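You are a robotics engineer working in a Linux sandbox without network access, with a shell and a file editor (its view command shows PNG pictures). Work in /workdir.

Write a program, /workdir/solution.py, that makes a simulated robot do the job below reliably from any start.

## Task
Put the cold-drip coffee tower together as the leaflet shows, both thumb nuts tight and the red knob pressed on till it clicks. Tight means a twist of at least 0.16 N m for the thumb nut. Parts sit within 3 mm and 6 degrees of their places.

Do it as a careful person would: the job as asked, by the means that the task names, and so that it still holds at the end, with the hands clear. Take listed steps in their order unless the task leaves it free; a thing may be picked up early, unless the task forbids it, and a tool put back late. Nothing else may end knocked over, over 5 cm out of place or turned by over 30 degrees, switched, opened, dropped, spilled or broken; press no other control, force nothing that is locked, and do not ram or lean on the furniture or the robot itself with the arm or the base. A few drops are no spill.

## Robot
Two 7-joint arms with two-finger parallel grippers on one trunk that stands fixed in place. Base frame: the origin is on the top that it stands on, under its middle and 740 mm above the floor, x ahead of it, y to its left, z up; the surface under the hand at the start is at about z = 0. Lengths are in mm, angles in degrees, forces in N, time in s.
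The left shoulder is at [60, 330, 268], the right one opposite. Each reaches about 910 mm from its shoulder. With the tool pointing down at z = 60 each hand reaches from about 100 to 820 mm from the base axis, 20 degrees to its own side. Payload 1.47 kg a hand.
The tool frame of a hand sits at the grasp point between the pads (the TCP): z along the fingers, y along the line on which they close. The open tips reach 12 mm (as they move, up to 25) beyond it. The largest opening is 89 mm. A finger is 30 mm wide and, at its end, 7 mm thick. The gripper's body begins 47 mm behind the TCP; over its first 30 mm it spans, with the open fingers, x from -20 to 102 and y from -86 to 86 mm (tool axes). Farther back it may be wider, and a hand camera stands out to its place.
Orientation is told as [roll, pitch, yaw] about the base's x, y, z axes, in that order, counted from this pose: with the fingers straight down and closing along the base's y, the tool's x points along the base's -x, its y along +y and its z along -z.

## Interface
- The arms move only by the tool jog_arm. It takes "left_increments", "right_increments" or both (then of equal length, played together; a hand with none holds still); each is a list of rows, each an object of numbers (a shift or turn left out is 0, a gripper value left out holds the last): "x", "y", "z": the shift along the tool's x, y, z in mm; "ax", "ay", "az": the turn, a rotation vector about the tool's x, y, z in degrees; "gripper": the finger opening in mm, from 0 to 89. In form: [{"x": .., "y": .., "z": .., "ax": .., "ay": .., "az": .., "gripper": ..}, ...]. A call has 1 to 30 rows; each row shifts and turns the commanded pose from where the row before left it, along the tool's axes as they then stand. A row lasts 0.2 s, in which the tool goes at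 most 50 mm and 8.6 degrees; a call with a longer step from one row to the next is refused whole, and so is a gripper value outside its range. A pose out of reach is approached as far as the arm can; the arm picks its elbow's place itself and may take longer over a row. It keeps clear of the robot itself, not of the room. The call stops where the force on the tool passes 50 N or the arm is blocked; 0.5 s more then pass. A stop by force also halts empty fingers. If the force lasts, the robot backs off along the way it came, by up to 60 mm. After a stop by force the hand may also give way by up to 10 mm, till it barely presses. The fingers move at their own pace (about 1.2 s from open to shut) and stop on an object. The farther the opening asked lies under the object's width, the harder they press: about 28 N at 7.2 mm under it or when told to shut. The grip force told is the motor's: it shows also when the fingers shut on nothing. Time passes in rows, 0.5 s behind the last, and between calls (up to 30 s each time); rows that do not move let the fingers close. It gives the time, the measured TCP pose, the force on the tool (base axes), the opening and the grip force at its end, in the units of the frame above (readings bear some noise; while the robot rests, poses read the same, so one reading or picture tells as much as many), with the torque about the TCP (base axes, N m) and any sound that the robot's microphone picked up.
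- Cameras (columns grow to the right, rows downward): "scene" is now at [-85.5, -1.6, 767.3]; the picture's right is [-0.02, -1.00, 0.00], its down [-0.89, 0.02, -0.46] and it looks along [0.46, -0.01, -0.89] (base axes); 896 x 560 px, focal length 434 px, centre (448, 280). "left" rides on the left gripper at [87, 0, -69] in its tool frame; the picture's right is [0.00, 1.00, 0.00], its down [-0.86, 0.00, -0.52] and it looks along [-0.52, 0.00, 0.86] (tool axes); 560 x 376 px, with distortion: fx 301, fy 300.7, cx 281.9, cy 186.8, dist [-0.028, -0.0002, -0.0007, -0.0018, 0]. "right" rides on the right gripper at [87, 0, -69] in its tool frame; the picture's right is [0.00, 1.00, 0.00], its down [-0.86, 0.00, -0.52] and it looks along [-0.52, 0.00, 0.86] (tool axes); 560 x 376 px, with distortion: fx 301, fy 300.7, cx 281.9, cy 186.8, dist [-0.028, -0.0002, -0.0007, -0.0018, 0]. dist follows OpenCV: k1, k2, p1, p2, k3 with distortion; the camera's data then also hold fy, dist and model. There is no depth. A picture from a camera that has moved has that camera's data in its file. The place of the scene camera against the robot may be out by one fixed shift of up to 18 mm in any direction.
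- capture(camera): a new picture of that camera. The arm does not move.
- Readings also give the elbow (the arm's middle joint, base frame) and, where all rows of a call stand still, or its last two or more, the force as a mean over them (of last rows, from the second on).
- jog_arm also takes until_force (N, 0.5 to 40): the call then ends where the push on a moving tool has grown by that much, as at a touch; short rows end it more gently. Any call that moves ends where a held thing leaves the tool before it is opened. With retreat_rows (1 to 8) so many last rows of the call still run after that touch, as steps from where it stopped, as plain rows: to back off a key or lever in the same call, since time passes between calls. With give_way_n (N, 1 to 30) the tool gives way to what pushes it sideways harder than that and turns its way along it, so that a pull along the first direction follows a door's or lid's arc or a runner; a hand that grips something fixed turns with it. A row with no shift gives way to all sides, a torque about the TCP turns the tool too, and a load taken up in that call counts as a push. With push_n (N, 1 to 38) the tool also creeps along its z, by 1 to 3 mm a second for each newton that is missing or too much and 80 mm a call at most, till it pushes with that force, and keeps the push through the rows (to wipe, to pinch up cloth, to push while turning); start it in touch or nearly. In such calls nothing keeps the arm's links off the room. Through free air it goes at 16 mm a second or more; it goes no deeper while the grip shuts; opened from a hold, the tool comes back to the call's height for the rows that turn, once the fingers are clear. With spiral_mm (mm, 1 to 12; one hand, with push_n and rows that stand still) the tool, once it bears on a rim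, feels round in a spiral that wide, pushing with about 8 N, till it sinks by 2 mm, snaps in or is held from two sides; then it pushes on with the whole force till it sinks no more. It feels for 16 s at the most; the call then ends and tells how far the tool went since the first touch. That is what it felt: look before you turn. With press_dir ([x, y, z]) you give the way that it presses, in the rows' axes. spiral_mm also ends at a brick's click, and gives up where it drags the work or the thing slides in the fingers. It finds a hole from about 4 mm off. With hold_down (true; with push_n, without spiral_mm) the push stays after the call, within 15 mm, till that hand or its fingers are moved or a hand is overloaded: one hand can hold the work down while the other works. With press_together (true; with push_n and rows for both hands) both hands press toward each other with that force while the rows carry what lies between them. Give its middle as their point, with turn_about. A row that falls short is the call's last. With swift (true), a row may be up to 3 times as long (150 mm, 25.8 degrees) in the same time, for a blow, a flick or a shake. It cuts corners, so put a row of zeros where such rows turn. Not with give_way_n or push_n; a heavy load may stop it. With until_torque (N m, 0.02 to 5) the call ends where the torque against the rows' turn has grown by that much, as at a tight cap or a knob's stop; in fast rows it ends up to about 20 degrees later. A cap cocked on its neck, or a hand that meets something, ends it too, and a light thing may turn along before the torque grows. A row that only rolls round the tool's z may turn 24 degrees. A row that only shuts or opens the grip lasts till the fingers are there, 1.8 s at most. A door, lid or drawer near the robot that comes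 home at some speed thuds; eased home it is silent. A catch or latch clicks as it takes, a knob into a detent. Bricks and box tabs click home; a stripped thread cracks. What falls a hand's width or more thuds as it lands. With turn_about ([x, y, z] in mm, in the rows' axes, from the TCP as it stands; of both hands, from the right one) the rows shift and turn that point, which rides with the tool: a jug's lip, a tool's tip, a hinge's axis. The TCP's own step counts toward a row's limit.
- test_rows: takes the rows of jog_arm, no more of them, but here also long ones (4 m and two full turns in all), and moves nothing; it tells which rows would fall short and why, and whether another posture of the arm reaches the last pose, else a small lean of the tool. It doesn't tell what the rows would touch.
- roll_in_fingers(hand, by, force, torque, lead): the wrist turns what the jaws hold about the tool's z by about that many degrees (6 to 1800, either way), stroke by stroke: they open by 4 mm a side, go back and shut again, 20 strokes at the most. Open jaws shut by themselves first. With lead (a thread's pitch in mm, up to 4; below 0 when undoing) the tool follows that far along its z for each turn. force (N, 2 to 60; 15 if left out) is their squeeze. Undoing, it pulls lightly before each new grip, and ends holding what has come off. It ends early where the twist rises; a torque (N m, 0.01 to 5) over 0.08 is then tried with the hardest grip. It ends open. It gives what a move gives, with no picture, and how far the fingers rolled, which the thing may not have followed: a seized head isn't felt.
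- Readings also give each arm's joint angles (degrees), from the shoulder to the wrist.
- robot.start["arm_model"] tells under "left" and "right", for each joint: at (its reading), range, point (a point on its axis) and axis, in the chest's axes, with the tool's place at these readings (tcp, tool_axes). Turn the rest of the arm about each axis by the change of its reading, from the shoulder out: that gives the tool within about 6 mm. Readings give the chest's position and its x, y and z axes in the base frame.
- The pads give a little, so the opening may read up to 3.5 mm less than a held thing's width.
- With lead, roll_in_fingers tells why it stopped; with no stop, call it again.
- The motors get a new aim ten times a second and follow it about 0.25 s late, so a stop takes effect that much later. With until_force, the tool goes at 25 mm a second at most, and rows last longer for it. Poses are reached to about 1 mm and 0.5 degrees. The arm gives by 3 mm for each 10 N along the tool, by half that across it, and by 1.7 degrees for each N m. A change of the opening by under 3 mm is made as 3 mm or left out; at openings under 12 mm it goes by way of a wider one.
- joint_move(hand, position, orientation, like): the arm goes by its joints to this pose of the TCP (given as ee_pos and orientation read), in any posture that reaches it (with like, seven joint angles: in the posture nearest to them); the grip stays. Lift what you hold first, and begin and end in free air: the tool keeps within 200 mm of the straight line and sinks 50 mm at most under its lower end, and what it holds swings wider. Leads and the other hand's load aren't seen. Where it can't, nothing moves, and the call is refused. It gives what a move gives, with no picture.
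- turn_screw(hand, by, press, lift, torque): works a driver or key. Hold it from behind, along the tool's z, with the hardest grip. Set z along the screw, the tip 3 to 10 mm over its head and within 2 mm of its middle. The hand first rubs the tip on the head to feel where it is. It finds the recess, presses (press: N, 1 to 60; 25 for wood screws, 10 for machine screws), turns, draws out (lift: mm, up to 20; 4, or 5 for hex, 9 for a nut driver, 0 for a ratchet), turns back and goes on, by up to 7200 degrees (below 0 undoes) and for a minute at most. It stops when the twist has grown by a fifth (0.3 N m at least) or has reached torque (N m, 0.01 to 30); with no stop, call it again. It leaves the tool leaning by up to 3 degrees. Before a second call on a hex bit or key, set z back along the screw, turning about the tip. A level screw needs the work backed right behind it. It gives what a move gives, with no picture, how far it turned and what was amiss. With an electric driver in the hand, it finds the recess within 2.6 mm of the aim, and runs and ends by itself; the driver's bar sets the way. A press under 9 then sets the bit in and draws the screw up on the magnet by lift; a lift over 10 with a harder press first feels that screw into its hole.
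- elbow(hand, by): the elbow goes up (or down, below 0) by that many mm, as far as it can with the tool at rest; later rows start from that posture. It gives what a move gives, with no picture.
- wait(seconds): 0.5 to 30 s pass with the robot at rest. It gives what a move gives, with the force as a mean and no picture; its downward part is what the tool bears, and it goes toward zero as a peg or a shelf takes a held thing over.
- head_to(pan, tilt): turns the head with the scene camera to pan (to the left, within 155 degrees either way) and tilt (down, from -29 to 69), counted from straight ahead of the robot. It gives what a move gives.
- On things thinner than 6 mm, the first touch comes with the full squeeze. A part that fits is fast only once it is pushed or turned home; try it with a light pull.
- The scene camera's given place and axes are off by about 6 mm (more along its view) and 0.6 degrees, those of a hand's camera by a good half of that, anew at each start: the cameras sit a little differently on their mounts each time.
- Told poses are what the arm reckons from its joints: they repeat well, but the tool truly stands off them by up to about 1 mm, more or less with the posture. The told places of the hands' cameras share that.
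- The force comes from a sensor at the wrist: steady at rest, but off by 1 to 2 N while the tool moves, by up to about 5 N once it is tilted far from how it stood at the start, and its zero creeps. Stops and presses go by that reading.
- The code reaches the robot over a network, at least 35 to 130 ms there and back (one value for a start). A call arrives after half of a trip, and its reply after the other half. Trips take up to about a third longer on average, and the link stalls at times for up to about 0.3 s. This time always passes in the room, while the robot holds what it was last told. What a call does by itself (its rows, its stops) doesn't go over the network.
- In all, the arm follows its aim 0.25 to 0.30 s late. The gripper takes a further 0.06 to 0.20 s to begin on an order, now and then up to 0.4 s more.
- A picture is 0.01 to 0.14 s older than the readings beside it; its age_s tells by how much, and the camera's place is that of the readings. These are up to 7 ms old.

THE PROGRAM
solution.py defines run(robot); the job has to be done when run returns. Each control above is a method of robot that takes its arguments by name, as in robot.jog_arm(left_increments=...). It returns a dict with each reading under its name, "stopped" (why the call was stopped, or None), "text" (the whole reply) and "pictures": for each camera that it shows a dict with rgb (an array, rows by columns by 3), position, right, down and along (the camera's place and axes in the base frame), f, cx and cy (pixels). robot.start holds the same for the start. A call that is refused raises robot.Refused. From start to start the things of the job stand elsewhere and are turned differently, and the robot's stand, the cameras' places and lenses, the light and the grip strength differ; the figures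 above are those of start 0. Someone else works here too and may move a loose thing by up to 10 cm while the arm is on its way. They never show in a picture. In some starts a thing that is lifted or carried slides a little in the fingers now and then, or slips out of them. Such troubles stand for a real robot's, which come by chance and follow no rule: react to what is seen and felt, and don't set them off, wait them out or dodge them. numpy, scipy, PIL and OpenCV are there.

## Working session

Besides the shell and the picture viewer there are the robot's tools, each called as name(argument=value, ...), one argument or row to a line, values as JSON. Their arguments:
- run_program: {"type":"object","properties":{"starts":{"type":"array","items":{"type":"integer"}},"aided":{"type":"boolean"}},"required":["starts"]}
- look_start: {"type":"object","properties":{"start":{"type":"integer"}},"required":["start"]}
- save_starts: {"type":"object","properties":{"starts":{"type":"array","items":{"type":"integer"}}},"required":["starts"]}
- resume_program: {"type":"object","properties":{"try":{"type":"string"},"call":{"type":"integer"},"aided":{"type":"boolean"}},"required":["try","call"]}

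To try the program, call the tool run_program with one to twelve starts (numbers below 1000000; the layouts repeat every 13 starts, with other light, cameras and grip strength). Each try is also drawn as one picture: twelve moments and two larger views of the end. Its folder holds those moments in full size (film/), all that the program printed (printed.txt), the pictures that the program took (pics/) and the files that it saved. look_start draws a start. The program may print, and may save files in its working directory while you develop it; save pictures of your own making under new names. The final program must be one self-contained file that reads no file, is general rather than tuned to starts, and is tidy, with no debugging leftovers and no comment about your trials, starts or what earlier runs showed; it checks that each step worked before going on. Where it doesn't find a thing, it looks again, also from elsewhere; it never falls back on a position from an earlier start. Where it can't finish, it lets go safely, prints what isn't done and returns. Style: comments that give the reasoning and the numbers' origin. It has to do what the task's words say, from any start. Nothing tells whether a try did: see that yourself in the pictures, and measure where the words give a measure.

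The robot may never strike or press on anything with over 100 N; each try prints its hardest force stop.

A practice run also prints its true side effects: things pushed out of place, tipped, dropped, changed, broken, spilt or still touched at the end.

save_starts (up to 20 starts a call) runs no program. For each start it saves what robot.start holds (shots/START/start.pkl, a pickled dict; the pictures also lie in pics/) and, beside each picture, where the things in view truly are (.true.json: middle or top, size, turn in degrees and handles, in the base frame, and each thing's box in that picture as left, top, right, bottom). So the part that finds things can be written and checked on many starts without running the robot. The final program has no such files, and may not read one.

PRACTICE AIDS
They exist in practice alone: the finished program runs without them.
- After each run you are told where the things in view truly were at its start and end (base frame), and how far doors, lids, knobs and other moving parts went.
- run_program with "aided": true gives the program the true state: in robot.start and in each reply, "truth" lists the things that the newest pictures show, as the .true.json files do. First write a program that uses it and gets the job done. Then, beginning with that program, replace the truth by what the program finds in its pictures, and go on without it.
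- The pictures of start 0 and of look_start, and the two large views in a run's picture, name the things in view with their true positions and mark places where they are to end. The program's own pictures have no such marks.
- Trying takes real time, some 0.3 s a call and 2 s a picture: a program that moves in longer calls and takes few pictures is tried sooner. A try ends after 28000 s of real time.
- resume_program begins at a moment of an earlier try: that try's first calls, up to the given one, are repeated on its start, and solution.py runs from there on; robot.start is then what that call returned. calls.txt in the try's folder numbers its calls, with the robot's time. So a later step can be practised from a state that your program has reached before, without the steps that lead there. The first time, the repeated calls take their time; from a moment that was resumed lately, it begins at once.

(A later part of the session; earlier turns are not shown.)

```bash
cd /workdir; cat src/50_cell.py src/60_survey.py
```

```text
# ---------------------------------------------------------------- getting about

class Cell:
    """What is known of the table, and clear ways for the hands over it."""

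    def __init__(self, robot):
        self.link = Link(robot)
        self.arms = [Arm(self.link, side) for side in ("left", "right")]
        self.fixed = [Thing("mast", (0, 0, 0))] + [Thing("column", arm.shoulder) for arm in self.arms]
        self.loose = []  # all that stands about on the table
        self.tower = []  # the base and the parts on it
        self.unseen = []  # room to keep out of while a fallen part may stick up there
        self.fallen = {}  # by kind, where parts were last known that may lie in any way now
        self.table = self.room = None  # outlines, as rows of (normal, offset)

    @property
    def base(self):
        return self.tower[0]

    def things(self, *but):
        return [t for t in self.fixed + self.loose + self.tower if t not in but]

    def move_tower(self, base):
        """Notes a new place of the base, flat on the table; the parts on it go with it."""
        riders = [part.seen_from(self.base.p, self.base.R) for part in self.tower]
        for part, rider in zip(self.tower, riders):
            moved = rider.carried_by(flat(base.p), turn_z(base.yaw))
            part.p, part.R = moved.p, moved.R

    def other(self, arm):
        return self.arms[1 - self.arms.index(arm)]

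    def gap(self, arm, joints, skin, but=()):
        """The least distance of arm, hand and load from anything, up to 30 mm."""
        if joints is None:
            return -np.inf
        p, R = arm.chain(joints)[:2]
        skin = p + skin @ R.T
        centres, radii = arm.balls(joints)
        gap = 30.0 if skin[:, 2].min() > 1.5 else 0.0
        for thing in self.things(*but) + self.unseen:
            if length(flat(thing.p - p)) < thing.radius + 260:
                gap = min(gap, thing.distance(skin).min())
            if thing.height + thing.p[2] > 100 and thing.kind != "column":
                gap = min(gap, (thing.distance(centres, exact=100) - radii).min())
        if self.room is not None:
            gap = min(gap, depth_in(self.room, skin[::7]).min(), (depth_in(self.room, centres) - radii).min())
        # The other arm is parked while this one moves; the robot refuses to come within 100 mm of it.
        theirs, sizes = self.other(arm).parked
        mine, own = np.vstack([centres, skin[::40]]), np.r_[radii, np.zeros(len(skin[::40]))]
        gap = min(gap, (np.linalg.norm(mine[:, None] - theirs, axis=2) - own[:, None] - sizes).min() - 100)
        return float(gap)

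    def way_gap(self, arm, poses, skin, but=(), least=-np.inf):
        """The least gap along a row of poses; it gives up once that is under `least`."""
        gap = np.inf
        for p, R in poses:
            gap = min(gap, self.gap(arm, arm.solve(p, R), skin, but))
            if gap < least or gap == -np.inf:
                break
        return gap

    def climb(self, arm, p, R, margin):
        """Clear poses from this one upward, drawn in or out where straight up isn't clear."""
        skin, poses = arm.skin(), [(p, R)]
        margin = min(margin, self.way_gap(arm, poses, skin) - 1)
        out = unit(flat(p) - arm.shoulder)
        while p[2] < 520:
            steps = (p + 25 * UP + aside * out for aside in (0, -20, 20, -40))
            p = next((q for q in steps if self.way_gap(arm, [(q, R)], skin) > margin), None)
            if p is None:
                break
            poses.append((p, R))
        return poses

    def can_swing(self, arm, start, end, margin):
        """Whether the even turn of all joints from one posture to another is clear."""
        if start is None or end is None:
            return False
        skin = arm.skin()
        # So many degrees of each joint move the hand by about 25 mm.
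        n = int((np.abs(end - start) / (2.5, 2.5, 4, 3.5, 8, 8, 12)).max()) + 2
        ends = min(self.gap(arm, joints, skin) for joints in (start, end))
        least = max(min(margin, ends - 2), 2)
        # Every fourth posture first: most ways that fail do so for a long stretch.
        way = np.linspace(start, end, n)
        return all(self.gap(arm, joints, skin) > least for k in (2, 0, 1, 3) for joints in way[k::4])

    def travel(self, arm, p, R, margins=(20, 7)):
        """Takes the hand to a pose: up, across by the joints and down, as low as is clear."""
        self.park(self.other(arm))
        # The valve in its holder, 114 mm, is the tallest part that might stand there unseen.
        lowest = 130 - min((arm.skin() @ axes.T)[:, 2].min() for axes in (R, arm.aim[1]))
        side = np.sign(arm.shoulder[1])
        for margin in margins:
            up, down = self.climb(arm, *arm.aim, margin), self.climb(arm, p, R, margin)
            tops = [[k for k, (q, _) in enumerate(way) if q[2] >= min(lowest, way[-1][0][2])][::2] for way in (up, down)]
            for around, (i, j) in itertools.product((None, -35 * side), sorted(itertools.product(*tops), key=sum)):
                stops = [arm.solve(*up[i]) if i else arm.reading("joint angles"), arm.solve(*down[j])]
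                if around is not None:
                    # A detour by a point in front of the shoulder, where the elbow has most room.
                    front = arm.shoulder + 330 * heading(around) + max(up[i][0][2], down[j][0][2], 380) * UP
                    stops.insert(1, arm.solve(front, tool_axes(around)))
                if all(self.can_swing(arm, a, b, margin) for a, b in zip(stops, stops[1:])):
                    if i:
                        arm.go(up[1:i + 1])
                    for joints in stops[1:]:
                        arm.swing(joints)
                    if j:
                        arm.go(down[j - 1::-1])
                    return
        raise Trouble(f"the {arm.side} hand has no clear way")

    def park(self, arm):
        if not arm.is_parked:
            self.travel(arm, *arm.chain(arm.home)[:2], margins=(20, 7, 2))

    def choose_homes(self):
        """Each arm parks as far round to its own side as there is room."""
        for arm in self.arms:
            for around in (50, 25):
                home = arm.raised(around * np.sign(arm.shoulder[1]))
                if self.gap(arm, home, hand_points(89)) > 20:
                    arm.set_home(home)
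                    arm.swing(home)
                    break


def depth_in(outline, pts):
    """How far points lie inside a convex outline."""
    return -(pts[..., :2] @ outline[:, :2].T + outline[:, 2]).max(-1)


# ---------------------------------------------------------------- finding the parts

# Large and plain things come first: once found, they can't be taken for others.
SEARCH_ORDER = ("leaflet", "base", "tank", "walnut", "beech", "holder", "lid", "dish", "funnel",
                "cylinder", "carafe", "filter", "knob", "nut", "nut")
# Poses to look from, in rounds: x, y, z and the camera's side for the left hand,
# mirrored for the right. All lie over the leaflet, which is 265 mm high.
LOOKOUTS = ((), ((190, 50, 330, 0), (520, 220, 420, 0)),
            ((330, 220, 430, 110), (330, 400, 430, -120), (620, 150, 380, -20), (120, 130, 380, -60)))
SOCKET = np.array([40.0, 0.0, 6.0])  # where the valve stands in its holder


def off_by(thing, mm, degrees):
    """How far off a thing may be, for `fit`. One that stands can hardly rise or lean."""
    yaw = 0 if thing.is_round else degrees
    return thing, (mm, mm, 0.4, 0.2, 0.2, yaw) if thing.stands else (1.5, 1.5, 1.5, 2, 2, yaw)


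class Survey(Cell):
    """Finds the things on the table, and keeps an eye on them."""

    def __init__(self, robot):
        super().__init__(robot)
        self.scene_mount = np.zeros(7)

    def look(self, arm):
        return arm.look(self.other(arm).body())

    def overview(self):
        picture = self.link("capture", camera="scene")["pictures"]["scene"]
        view = View(picture, self.arms[0].body() + self.arms[1].body())
        view.correct(self.scene_mount)
        return view

    def look_from(self, arm, poses):
        """Pictures from those of the poses that the hand can get to."""
        views = []
        for p, R in poses:
            if self.way_gap(arm, [(p, R)], arm.skin()) > 10:
                try:
                    self.travel(arm, p, R)
                except Trouble:
                    continue
                views.append(self.look(arm))
        self.park(arm)
        return views

    def outline_table(self, view):
        """The hands keep over the table, for a wall may stand right behind any edge,
        and over the strip in which the arms stand and their elbows swing."""
        green = cv2.morphologyEx((view.odds("table") > 0.6).astype(np.uint8), cv2.MORPH_OPEN, np.ones((7, 7)))
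        _, labels, stats, _ = cv2.connectedComponentsWithStats(green)
        pixels = np.argwhere(labels == 1 + stats[1:, cv2.CC_STAT_AREA].argmax())[::7, ::-1]
        top = view.on_level(pixels, 0)[:, :2]
        self.table = ConvexHull(top).equations
        self.room = ConvexHull(np.vstack([top, list(itertools.product((-400, 400), (-450, 450)))])).equations

    def refine(self, thing, views, reaches=(7, 5, 3, 2, 2)):
        """Fits a standing thing to its edges in the nearest views. Gives the share
        of them that was found, or None if no view shows it."""
        top = thing.p + thing.height * UP
        views = [v for v in views if v.shows(v.project(top), 10) and not v.hidden(top[None], self.things(thing))[0]]
        views = sorted(views, key=lambda v: length(v.eye - top))[:4]
        return fit([off_by(thing, 5, 3)], views, self.things(thing), reaches=reaches)[0] if views else None

    def is_gone(self, thing, views):
        """Whether the bare table shows where a thing was known to stand; through the clear carafe it shows by half."""
        return any(view.share("table", thing, self.things(thing)) > 0.8 for view in views)

    def missing(self, kinds):
        kinds = list(kinds)
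        for thing in self.loose + self.tower:
            if thing.kind in kinds:
                kinds.remove(thing.kind)
        return kinds

    def search(self, kinds, views):
        """Looks for things of these kinds in the pictures, by colour and then by their edges."""
        chart, found = Map(views), []
        for kind in kinds:
            score, thing = chart.best(kind, self.things())
            note("found", kind, score, thing.p, thing.yaw)
            # Clear things score 0.2 to 0.6, the others over 0.4; the arms' white flanges pass for a filter at 0.4.
            if score > (0.5 if kind == "filter" else 0.2):
                self.loose.append(thing)
                found.append(thing)
                if kind == "holder":
                    self.find_valve(thing, views)
        for thing in found:
            shelves = [t for t in self.loose if t.kind in ("walnut", "beech") and thing.is_round]
            thing.p[2] = 10 * any(t.distance(thing.p + 5 * UP[None])[0] < 0 for t in shelves)
        # Until the cameras are trued on the base, the pictures don't agree on edges.
        self.prune([t for t in found if self.tower], views)

    def prune(self, things, views):
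        """Forgets those of the things whose edges the pictures don't bear out."""
        for thing in things:
            found = None if thing.kind == "leaflet" else self.refine(thing, views)
            note("refined", thing.kind, found, thing.p, thing.yaw)
            if found is not None and found < 0.3:
                self.loose.remove(thing)

    def find_valve(self, holder, views):
        """The holder looks alike from both ends, but for the valve in one of them."""
        self.loose = [t for t in self.loose if t.kind != "valve" or not t.stands]
        if self.missing(["valve"]) and "valve" not in self.fallen:
            ends = [holder.moved(holder.p, holder.R @ turn_z(half)) for half in (0, 180)]
            stems = [Thing("stem", end.world(SOCKET), solids=SHAPES["valve"][2:]) for end in ends]
            brass = [sum(view.share("brass", stem, self.things(holder)) for view in views) for stem in stems]
            note("valve", brass)
            holder.R = ends[int(np.argmax(brass))].R
            self.loose.append(Thing("valve", holder.world(SOCKET)))

    def rounds(self):
        """Pictures from ever more places."""
        for spots in LOOKOUTS:
            views = []
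            for arm, mirror in zip(self.arms, (1, -1)):
                views += self.look_from(arm, [(np.array([x, mirror * y, z], float), tool_axes(mirror * side))
                                              for x, y, z, side in spots])
            yield views if spots else [self.overview()] + [self.look(arm) for arm in self.arms]

    def survey(self, views=()):
        """Brings the stock of standing things up to date, looking from more places
        while one is missing. Gives all the pictures."""
        views = list(views)
        for number, more in enumerate(self.rounds()):
            views += more
            if number == 1:
                self.loose = [t for t in self.loose if t.kind == "leaflet" or not self.is_gone(t, views)]
                self.prune([t for t in self.loose if t.stands], views)
            if number >= 1:
                self.search([kind for kind in self.missing(SEARCH_ORDER) if kind not in self.fallen], views)
                if not set(self.missing(SEARCH_ORDER)) - set(self.fallen):
                    break
        return views

    def calibrate(self, arm):
        """Finds the hand camera's mount error from views of the tower's base, with the wrist turned all ways."""
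        out = flat(self.base.p) - arm.shoulder
        over = arm.shoulder + unit(out) * np.clip(length(out), 260, 570)
        spots = ((0, 380, -120), (0, 270, -120), (0, 270, -40), (0, 270, 40), (0, 270, 120), (70, 290, 120))
        views = self.look_from(arm, [(over - back * unit(out) + z * UP, tool_axes(bearing(out) + twist))
                                     for back, z, twist in spots])
        self.tower[0] = Map(views, self.base.p[:2], 200).best("base", self.things(self.base))[1]
        found, = fit([off_by(self.base, 10, 3)], views, mount=arm.mount, reaches=(16, 12, 8, 5, 3, 2, 2))
        self.move_tower(self.base.moved(self.base.p))
        note("calibrated", arm.side, arm.mount, found, self.base.p, self.base.yaw)
        if found < 0.6:
            raise Trouble(f"the {arm.side} camera doesn't make out the tower's base")
        return views

    def get_bearings(self):
        """Finds the base and the leaflet roughly, trues all cameras on the base, then finds the rest."""
        self.loose, self.tower, self.scene_mount[:] = [], [], 0
        for arm in self.arms:
            arm.mount[:] = 0
            arm.go([(flat(arm.pose[0]) + max(arm.pose[0][2], 400) * UP, arm.pose[1])])
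        for arm in self.arms:
            arm.swing(arm.home)
        self.link("head_to", pan=0, tilt=62)
        self.outline_table(self.overview())
        views = []
        for more in self.rounds():
            views += more
            self.search(self.missing(("leaflet", "base")), views)
            if not self.missing(("leaflet", "base")):
                break
        self.tower = [t for t in self.loose if t.kind == "base"]
        if not self.tower:
            raise Trouble("the tower's base is nowhere to be seen")
        self.loose.remove(self.base)
        self.choose_homes()
        views = [view for arm in self.arms for view in self.calibrate(arm)]
        # The scene camera may be 25 mm out, more than the fit catches: start from the plain shift.
        scene = self.overview()
        seen = Map([scene], self.base.p[:2], 200).best("base", self.things(self.base))[1]
        self.scene_mount[:3] = flat(self.base.p - seen.p) @ scene.told_axes
        scene.correct(self.scene_mount)
        found, = fit([(self.base, np.zeros(6))], [scene], mount=self.scene_mount, reaches=(9, 7, 5, 3, 2, 2))
        note("scene", found, self.scene_mount)
        for leaflet in self.loose[:]:
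            self.loose[0] = Map([scene], leaflet.p[:2], 320).best("leaflet", self.things(leaflet))[1]
        self.survey(views)
```

```bash
cd /workdir; cat src/70_plan.py src/75_handle.py
```

```text
# ---------------------------------------------------------------- choosing grasps

# One step of the leaflet. The part is lined up on `onto`, `x` mm along it. Its
# foot ends `seat` mm over the table, and the close fit begins `entry` mm above
# that. It is gripped across `width`, with the fingertips `tips` mm over its foot.
Step = collections.namedtuple("Step", "kind onto seat entry width tips x", defaults=[0.0])
STEPS = [
    Step("carafe", "base", 16.0, 6.5, 45, 52.5),
    Step("funnel", "carafe", 71.0, 7.0, 48, 7.5),
    Step("walnut", "base", 118.0, 77.5, 58, 2.5),
    Step("cylinder", "walnut", 98.0, 30.0, 42, 43.0),
    Step("filter", "cylinder", 102.0, 54.0, 6, 58.0),
    Step("dish", "filter", 150.0, 24.0, 46, 7.0),
    Step("beech", "base", 196.0, 21.0, 58, 2.5),
    Step("nut", "base", 211.5, 5.5, 24, 5.0, -POST_X),
    Step("nut", "base", 211.5, 5.5, 24, 5.0, POST_X),
    Step("tank", "beech", 186.0, 20.0, 56, 52.0),
    Step("valve", "tank", 178.0, 31.0, 8, 88.0),
    Step("lid", "valve", 257.5, 29.0, 56, 7.5),
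    # The valve's pin is too thin to go by; the lid's hole holds it to 0.7 mm.
    Step("knob", "lid", 277.5, 8.5, 20, 4.0),
]
STEP_OF = {step.kind: step for step in STEPS}
# Where a toppled part is gripped: the height along its axis, and its width there.
WAISTS = {"carafe": (16, 58), "funnel": (12, 48), "cylinder": (31, 52), "filter": (22, 6), "dish": (10.5, 46),
          "nut": (9, 24), "tank": (42, 56), "valve": (56, 8), "lid": (10.5, 56), "knob": (7, 20)}
# A way to hold a part: the fingers lean by `tilt`, the hand is `shift` mm off the
# middle toward its camera, which is on the side of that bearing.
Grasp = collections.namedtuple("Grasp", "score arm tilt shift width camera opening")
# Low over the table the hand tilts from where its camera meets the top to where its wrist does.
TILTS = (-40, 62)


def grasp_pose(thing, grasp):
    """Where the tool must be to hold a thing. Tilted, a corner of the 31 mm wide fingers hangs lower."""
    R, corner = tool_axes(grasp.camera, grasp.tilt), 15.5 * abs(np.sin(np.radians(grasp.tilt)))
    if thing.is_toppled:
        tips = thing.world((0, 0, WAISTS[thing.kind][0])) + grasp.shift * heading(grasp.camera)
        tips[2] = max(tips[2] - 8, max(thing.rims()[:, 2].min(), 0) + 2 + corner)
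        if thing.lean > 135:
            # Only that low corner gets at a flat part, so it comes onto the axis.
            tips += 15.5 * np.sign(grasp.tilt) * flat(R[:, 0])
    else:
        leaning, height = righting(thing.R[:, 2]).T, max(STEP_OF[thing.kind].tips, 2.5 + corner)
        R, tips = leaning @ R, thing.p + leaning @ (grasp.shift * heading(grasp.camera) + height * UP)
    return tips - tip_reach(grasp.width) * R[:, 2], R


def upright_tilt(held):
    """The tilt of the tool at which a thing, given in the tool's frame, is upright."""
    return float(np.degrees(np.arctan2(held.R[0, 2], -held.R[2, 2])))


def rest_pose(held, spot, grasp):
    """Where the tool must be to lower a held thing on a spot, with the fingers clear of the table."""
    R = tool_axes(grasp.camera, grasp.tilt)
    part = held.carried_by(np.zeros(3), R)
    tips = hand_points(round(grasp.width))
    lowest = min(part.rims()[:, 2].min(), (tips[tips[:, 2] > 0] @ R[2]).min() - 2 + spot[2])
    return spot - flat(part.middle) - lowest * UP, R


def way_out(kind, p, R):
    """From a grasp straight up, out of any socket, then back along the fingers."""
    lifted = p + (36 if kind == "valve" else 8) * UP
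    return [(p, R)] + [(lifted - back * R[:, 2], R) for back in (0, 25, 50, 75)]


class Planner(Survey):
    """Chooses the hand, the side to grip from, and where to set a part down."""

    def __init__(self, robot):
        super().__init__(robot)
        self.tried = collections.Counter()  # grasps begun, by part, arm and tilt
        self.wanted = None  # the loose part that a hand last went for

    def seat_of(self, step):
        """The part where it belongs, on the axis of what takes it."""
        onto = next(t for t in self.tower if t.kind == step.onto)
        return Thing(step.kind, flat(onto.world((step.x, 0, onto.height))) + step.seat * UP, R=self.base.R)

    def over_tower(self, part):
        """How far a part must rise to pass above the whole tower."""
        return max(t.p[2] + t.height for t in self.tower) + 18 - part.rims()[:, 2].min()

    def is_on_tower(self, part):
        return part.middle[2] > 22 and self.base.distance(flat(part.middle)[None] + 10 * UP)[0] < 5

    def way_to(self, thing, grasp):
        """The poses from a grasp of a thing into the open; in the tower the only way is up."""
        p, R = grasp_pose(thing, grasp)
        if not self.is_on_tower(thing) or thing.is_toppled:
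            return way_out(thing.kind, p, R)
        return [(p + rise * UP, R) for rise in (0, 8, *np.linspace(16, max(self.over_tower(thing), 40), 8))]

    def best_grasp(self, grasps, way_of, close, but=(), least=1.5):
        """The grasp with the most room along its way. The `close` things are bound to
        be near the fingers; they only must not be touched."""
        ways = [way_of(grasp) for grasp in grasps]
        costs = []
        for grasp, way in zip(grasps, ways):
            _, distance, twist = grasp.arm.polar(*way[0])
            # In mm of room: a wound wrist, a stretched arm and tight fingers cost a little.
            costs.append(abs(twist) / 90 + abs(distance - 420) / 200 + (20 + grasp.width - grasp.opening) / 4)
        best = grasps[0]._replace(score=-np.inf)
        for k in np.argsort(costs):
            # Past 10 mm more room is no gain.
            needed = max(best.score + costs[k], least)
            if needed >= 10:
                break
            arm, skin = grasps[k].arm, hand_points(grasps[k].opening)
            gap = min(self.way_gap(arm, ways[k], skin, [*close, *but], needed), 10)
            if gap > needed and self.way_gap(arm, ways[k][:3], skin, but) > min(least, 0.5):
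                best = grasps[k]._replace(score=gap - costs[k])
        return best

    def best_side(self, thing, arm, tilt, shift, spares=(20, 10, 4), but=(), least=1.5):
        """The best side from which to hold a thing where it is."""
        width = WAISTS[thing.kind][1] if thing.is_toppled else STEP_OF[thing.kind].width
        if not thing.is_round:
            sides = bearing(righting(thing.R[:, 2]) @ thing.R[:, 0]) + np.array([0, 180])
        elif thing.is_toppled and thing.lean < 170:
            # Where room is short, the shutting fingers may turn it a little.
            sides = bearing(thing.R[:, 2]) + np.array([0, 180] if least else [0, 180, 20, 200, -20, 160])
        else:
            sides = np.arange(0, 360, 5.0 if self.is_on_tower(thing) else 10.0)
        under = [t for t in self.tower[1:] if t.p[2] + t.height < thing.p[2] + STEP_OF[thing.kind].tips + 12]
        grasps = [Grasp(0, arm, tilt, shift, width, camera, width + spare) for camera in sides for spare in spares]
        if thing.is_toppled:
            # Of the two sides, the one from which the hand has less far to tilt to stand it up.
            needs = [abs(upright_tilt(thing.seen_from(*grasp_pose(thing, grasp))) - np.mean(TILTS)) for grasp in grasps]
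            grasps = [grasp for grasp, need in zip(grasps, needs) if need < min(needs) + 20]
        return self.best_grasp(grasps, lambda grasp: self.way_to(thing, grasp), [thing, *under], but, least)

    def side_for_seat(self, seat, grasp):
        return self.best_side(seat, grasp.arm, grasp.tilt, grasp.shift, spares=(12,))

    def plan(self, thing, seat=None, but=(), least=1.5):
        """The best grasp of a thing, and whether it can go from there straight into
        its seat; None if no hand can get at it."""
        options = []
        # In a tight corner a round part may sit at the pads' edge.
        shifts = (0, 20, -20, 40, -40) if not thing.is_round else (0,) if least else (0, 10, -10)
        for tilt in (62, 52, 42, -40, 30, -30, 15, -15, 0) if thing.is_toppled else (0, 15, -15, 30, -30, 42, -42):
            for arm, shift in itertools.product(self.arms, shifts):
                # A grasp that was tried twice in vain gives way to others.
                cost = abs(tilt) / 8 + abs(shift) / 10 + 8 * (self.tried[thing.kind, arm, tilt] // 2)
                pick = self.best_side(thing, arm, tilt, shift, but=but, least=least)
                if not np.isfinite(pick.score):
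                    continue
                if thing.is_toppled:
                    # What counts most is how nearly upright it can be set down.
                    need = upright_tilt(thing.seen_from(*grasp_pose(thing, pick)))
                    options.append((pick.score - cost - abs(need - np.clip(need, *TILTS)) / 2, pick, False))
                    continue
                # Tilted far, the camera looks nearly level and can't judge how far off the seat is.
                if seat and (abs(tilt) <= 15 or thing.kind == "valve"):
                    place = self.side_for_seat(seat, pick)
                    options.append((min(pick.score, place.score + 4) - cost, pick, True))
                # Setting a part down on the way is worth as much as 6 mm of room; the valve can't stand.
                if thing.kind != "valve":
                    options.append((pick.score - cost - 6, pick, False))
            options = [option for option in options if np.isfinite(option[0])]
            if options and not thing.is_toppled and tilt <= 0 and max(o[0] for o in options) > 4 - abs(tilt) / 4:
                break
        return max(options, key=first)[1:] if options else None

    def in_the_way(self, thing):
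        """A part that stands on a shelf or over its edge."""
        for other in self.loose:
            if other.kind in STEP_OF and other.is_round and other.kind != "valve" and not thing.is_round:
                if thing.distance(flat(other.middle)[None] + thing.middle[2] * UP)[0] < other.radius + 2:
                    return other
        return None

    def blocker(self, thing):
        """The nearest part without which a hand could get at a thing."""
        others = [t for t in self.loose if t.kind in STEP_OF and t.kind != "valve" and t is not thing]
        for other in sorted(others, key=lambda t: length(t.p - thing.p))[:3]:
            if self.plan(thing, but=[other]) and self.plan(other):
                return other
        return None

    def free_spots(self, kind):
        """Places on the table with room for a part, the best first."""
        spots = np.array([(x, y, 0.0) for x in range(160, 600, 30) for y in range(-420, 421, 30)])
        spots = spots[depth_in(self.table, spots) > 120]
        room = np.min([t.distance(spots + z * UP, exact=300) for t in self.things() for z in (5, 60, 150)], axis=0)
        room -= Thing(kind, (0, 0, 0)).radius
        # 70 mm round it let the open hand in from any side; the middle suits both arms.
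        worth = np.minimum(room, 70) - np.linalg.norm(spots - (330, 0, 0), axis=1) / 12
        return [spots[k] for k in np.argsort(-worth)[:60] if room[k] > 15]

    def plan_rest(self, arm, seat=None):
        """Where and how to set the held part down: upright, so that it can go from there into its
        seat, and the valve in its holder. If the hand can't tilt so far, a part from its side
        is laid in the open as it was, and one from its head is tipped over as far as can be."""
        held, need, spots = arm.held, upright_tilt(arm.held), self.free_spots(arm.held.kind)
        sockets = [holder.world(SOCKET) for holder in self.loose if holder.kind == "holder"]
        options = []
        if TILTS[0] - 12 < need < TILTS[1] + 12:
            options += [(spot, need) for spot in (sockets if held.kind == "valve" else spots[:30])]
        if held.kind != "valve" and abs(need - np.clip(need, *TILTS)) < 12 or abs(wrap(need - arm.grasp.tilt)) > 135:
            options += [(spot, share * np.clip(need, *TILTS)) for share in (1, 0.85) for spot in spots[:30]]
        options += [(spot, arm.grasp.tilt) for spot in spots]
        for choosy, (spot, tilt) in itertools.product((seat and held.kind != "valve", False), options):
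            grasps = [arm.grasp._replace(tilt=float(tilt), camera=camera, opening=arm.grasp.width + 20)
                      for camera in range(0, 360, 10)]
            down = self.best_grasp(grasps, lambda grasp: way_out(held.kind, *rest_pose(held, spot, grasp)), [])
            if down.score > 0 and (not choosy or (self.plan(Thing(held.kind, spot, down.camera), seat) or (None, False))[1]):
                return spot, down
        raise Trouble(f"there is no room to set the {held.kind} down")


# ---------------------------------------------------------------- taking up and setting down

TOUCH = 4.0  # N; the wrist's reading wanders by 1 to 2 N on the move


def between_pads(held):
    """A thing in the tool's frame as the shut fingers leave it: centred, with its y on their closing line."""
    axis = unit(held.R[:, 2] * (1, 0, 1))
    side = np.array([0, 1.0 if held.is_round else np.sign(held.R[1, 1]), 0])
    middle = held.middle * (1, 0, 1)
    return held.moved(middle - axis * held.height / 2, np.c_[np.cross(side, axis), side, axis])


class Handler(Planner):
    """Takes parts up, watches them in the fingers, and sets them down."""

    def approach(self, thing, grasp):
        """Brings the open hand over a part and has a close look at it and its neighbours."""
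        arm = grasp.arm
        self.travel(arm, *self.way_to(thing, grasp)[-1])
        arm.grip(grasp.opening)
        view = self.look(arm)
        views = [view, self.overview()]
        for other in self.loose + [self.base]:
            if other.kind != "leaflet" and self.is_gone(other, views):
                raise Trouble(f"the {other.kind} is no longer where it was")
        # A part that doesn't stand has just been seen from all round, which one view can't better.
        if thing.stands:
            found = fit_near(*off_by(thing, 8, 4), [view], self.things(thing))
            note("hover", found, thing.p, thing.yaw)
            if found < 0.35:
                raise Trouble(f"the {thing.kind} doesn't show where it was expected")
        for other in self.loose:
            if other is not thing and other.kind != "leaflet" and length(other.p - thing.p) < other.radius + 130:
                self.refine(other, [view])

    def lift_out(self, arm, top):
        """Lifts a part that is cocked in the tower; where it catches, levels it a little and goes on."""
        for _ in range(6):
            if not arm.move([(flat(arm.aim[0]) + top * UP, arm.aim[1])], step=3, touch=7):
                return
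            part = arm.held.carried_by(*arm.pose)
            swing = turn(turn_vector(righting(part.R[:, 2])) * min(1, 5 / max(part.lean, 1)))
            arm.move([(part.middle + swing @ (arm.aim[0] - part.middle), swing @ arm.aim[1])])
        raise Trouble(f"the {arm.held.kind} is caught in the tower")

    def pick(self, thing, grasp):
        arm = grasp.arm
        self.approach(thing, grasp)
        if not thing.is_round and thing.stands:
            grasp = grasp._replace(camera=grasp.camera + wrap(thing.yaw - grasp.camera, 180))
        way = self.way_to(thing, grasp)
        arm.go(way[-1:])
        try:
            # A touch in the last 3 mm is a fingertip on what the part lies on.
            if arm.move(way[-2::-1], step=5, touch=TOUCH) and length(arm.pose[0] - way[0][0]) > 3:
                raise Trouble(f"the hand met something on its way to the {thing.kind}")
            # 10 mm under the width gives the full 28 N.
            arm.grip(grasp.width - 10)
            if abs(arm.opening - grasp.width + 0.5) > 2.5:
                raise Trouble(f"the fingers didn't close on the {thing.kind}")
            part = between_pads(thing.seen_from(*arm.pose)).carried_by(*arm.pose)
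            spread = (3, 1, 0.4, 0.3, 0.3) if thing.stands else (3, 1, 3, 1, 5)
            found = fit_near(part, spread + (0 if part.is_round else 1,), [self.look(arm)], self.things(thing))
            arm.held, arm.grasp = part.seen_from(*arm.pose), grasp
            note("held", found, arm.held.p, upright_tilt(arm.held), arm.opening)
            self.loose.remove(thing)
            if self.is_on_tower(thing):
                self.lift_out(arm, way[-1][0][2])
            else:
                arm.move(way[1:], step=15)
        except Trouble:
            if arm.held:
                self.fallen[thing.kind] = arm.let_go(grasp.opening)
            arm.grip(grasp.opening)
            arm.move([pose for pose in way[1:] if pose[0][2] > arm.aim[0][2]], step=15)
            raise

    def pose_for(self, arm, goal, camera):
        """The tool's pose that stands the held part upright on the goal, the camera near that bearing."""
        R = righting(arm.pose[1] @ arm.held.R[:, 2]) @ arm.pose[1]
        swing = wrap(camera - camera_side(R))
        if not arm.held.is_round:
            swing += wrap(goal.yaw - bearing(R @ arm.held.R[:, 0]) - swing, 180)
        R = turn_z(swing) @ R
        return goal.p - R @ arm.held.p, R

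    def find_in_hand(self, arm, view):
        """Looks how the part lies in the fingers now. One picture hardly tells a slide down
        from a shift away, so a slide is believed only if it fits clearly better."""
        known = arm.held.carried_by(*arm.pose)
        yaw = 0 if known.is_round else 1
        # The part's y is the closing line, along which the fingers hold it fast.
        guesses = [(0, (1.2, 0.7, 0.3, 0.3, 0.3, yaw), (4, 3, 2, 2), 0.12),
                   (3, (1, 0.5, 1.5, 0.3, 0.3, yaw), (4, 3, 2, 2), 0.0),
                   (6.5, (1, 0.5, 1.5, 0.3, 0.3, yaw), (4, 3, 2, 2), 0.0),
                   (0, (4, 0.5, 4, 0.4, 3, yaw), (14, 10, 6, 4, 3, 2, 2), -0.04)]
        fits = []
        for slid, spread, reaches, credit in guesses:
            part = known.moved(known.p - slid * UP)
            fits.append((fit([(part, spread)], [view], self.things(), reaches=reaches)[0] + credit, part))
        found, part = max(fits, key=first)
        note("in hand", np.array([f for f, _ in fits]), (part.p - known.p) @ known.R, turn_vector(known.R.T @ part.R))
        if found > 0.4:
            arm.held = part.seen_from(*arm.pose)

    def sink(self, arm, z, force):
        """Lowers the tool toward a height till the held part bears, and gives how far it is still over that."""
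        touched = arm.shift(min(z - 7 - arm.pose[0][2], -4) * UP, step=1.5, touch=force)
        note("down", touched, arm.pose[0][2] - z, arm.pose[0], arm.reading("force"))
        return arm.pose[0][2] - z

    def put_down(self, arm, seat=None):
        """Stands the held part on the table, or the valve in its holder."""
        kind, righted = arm.held.kind, arm.held.carried_by(*arm.pose).is_toppled
        spot, grasp = self.plan_rest(arm, seat)
        note("rest", spot, grasp[2:], grasp.score, upright_tilt(arm.held))
        self.travel(arm, *way_out(kind, *rest_pose(arm.held, spot, grasp))[-1])
        view = self.look(arm)
        self.find_in_hand(arm, view)
        if spot[2]:
            holder = next(t for t in self.loose if t.kind == "holder")
            fit([off_by(holder, 3, 2)], [view], self.things(holder) + [arm.held.carried_by(*arm.pose)])
            spot = holder.world(SOCKET)
        if abs(upright_tilt(arm.held) - grasp.tilt) < 5:
            grasp = grasp._replace(tilt=upright_tilt(arm.held))
        way = way_out(kind, *rest_pose(arm.held, spot, grasp))
        try:
            arm.move(way[:0:-1], step=5, touch=TOUCH)
            left = self.sink(arm, way[0][0][2], TOUCH)
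            if left > 10 and spot[2]:
                arm.press(7, spiral_mm=5)
                left = self.sink(arm, way[0][0][2], TOUCH)
            if left > 12:
                raise Trouble(f"something is in the way of the {kind}")
            part = arm.let_go(grasp.opening)
            note("put down", part.p, part.lean)
            if righted or part.lean > 5:
                self.fallen[kind] = part
            else:
                self.loose.append(Thing(kind, flat(part.p) + spot[2] * UP, part.yaw))
        finally:
            if not arm.held:
                arm.grip(grasp.opening)
            arm.move([pose for pose in way[1:] if pose[0][2] > arm.aim[0][2]], step=15)

    def fetch(self, step):
        """Takes the next part up. Gives the arm if the part can go into the tower in that grip;
        else the part, or one that was in its way, has been set down in the open."""
        seat = self.seat_of(step)
        choice = [t for t in self.loose if t.kind == step.kind]
        if not choice:
            raise Trouble(f"the {step.kind} is nowhere to be seen")
        thing = min(choice, key=lambda t: length(t.p - seat.p))
        other = self.in_the_way(thing)
        plan = None if other else self.plan(thing, seat)
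        if plan is None:
            other = other or self.blocker(thing)
            if other:
                thing, seat = other, None
            plan = self.plan(thing, seat) or self.plan(thing, seat, least=0.0)
        self.wanted = thing
        if plan is None:
            raise Trouble(f"no hand can get at the {thing.kind}")
        grasp, direct = plan
        self.tried[thing.kind, grasp.arm, grasp.tilt] += 1
        note("plan", thing.kind, grasp.arm.side, grasp[2:], grasp.score, direct)
        self.pick(thing, grasp)
        if direct:
            return grasp.arm
        self.put_down(grasp.arm, seat)
        return None
```

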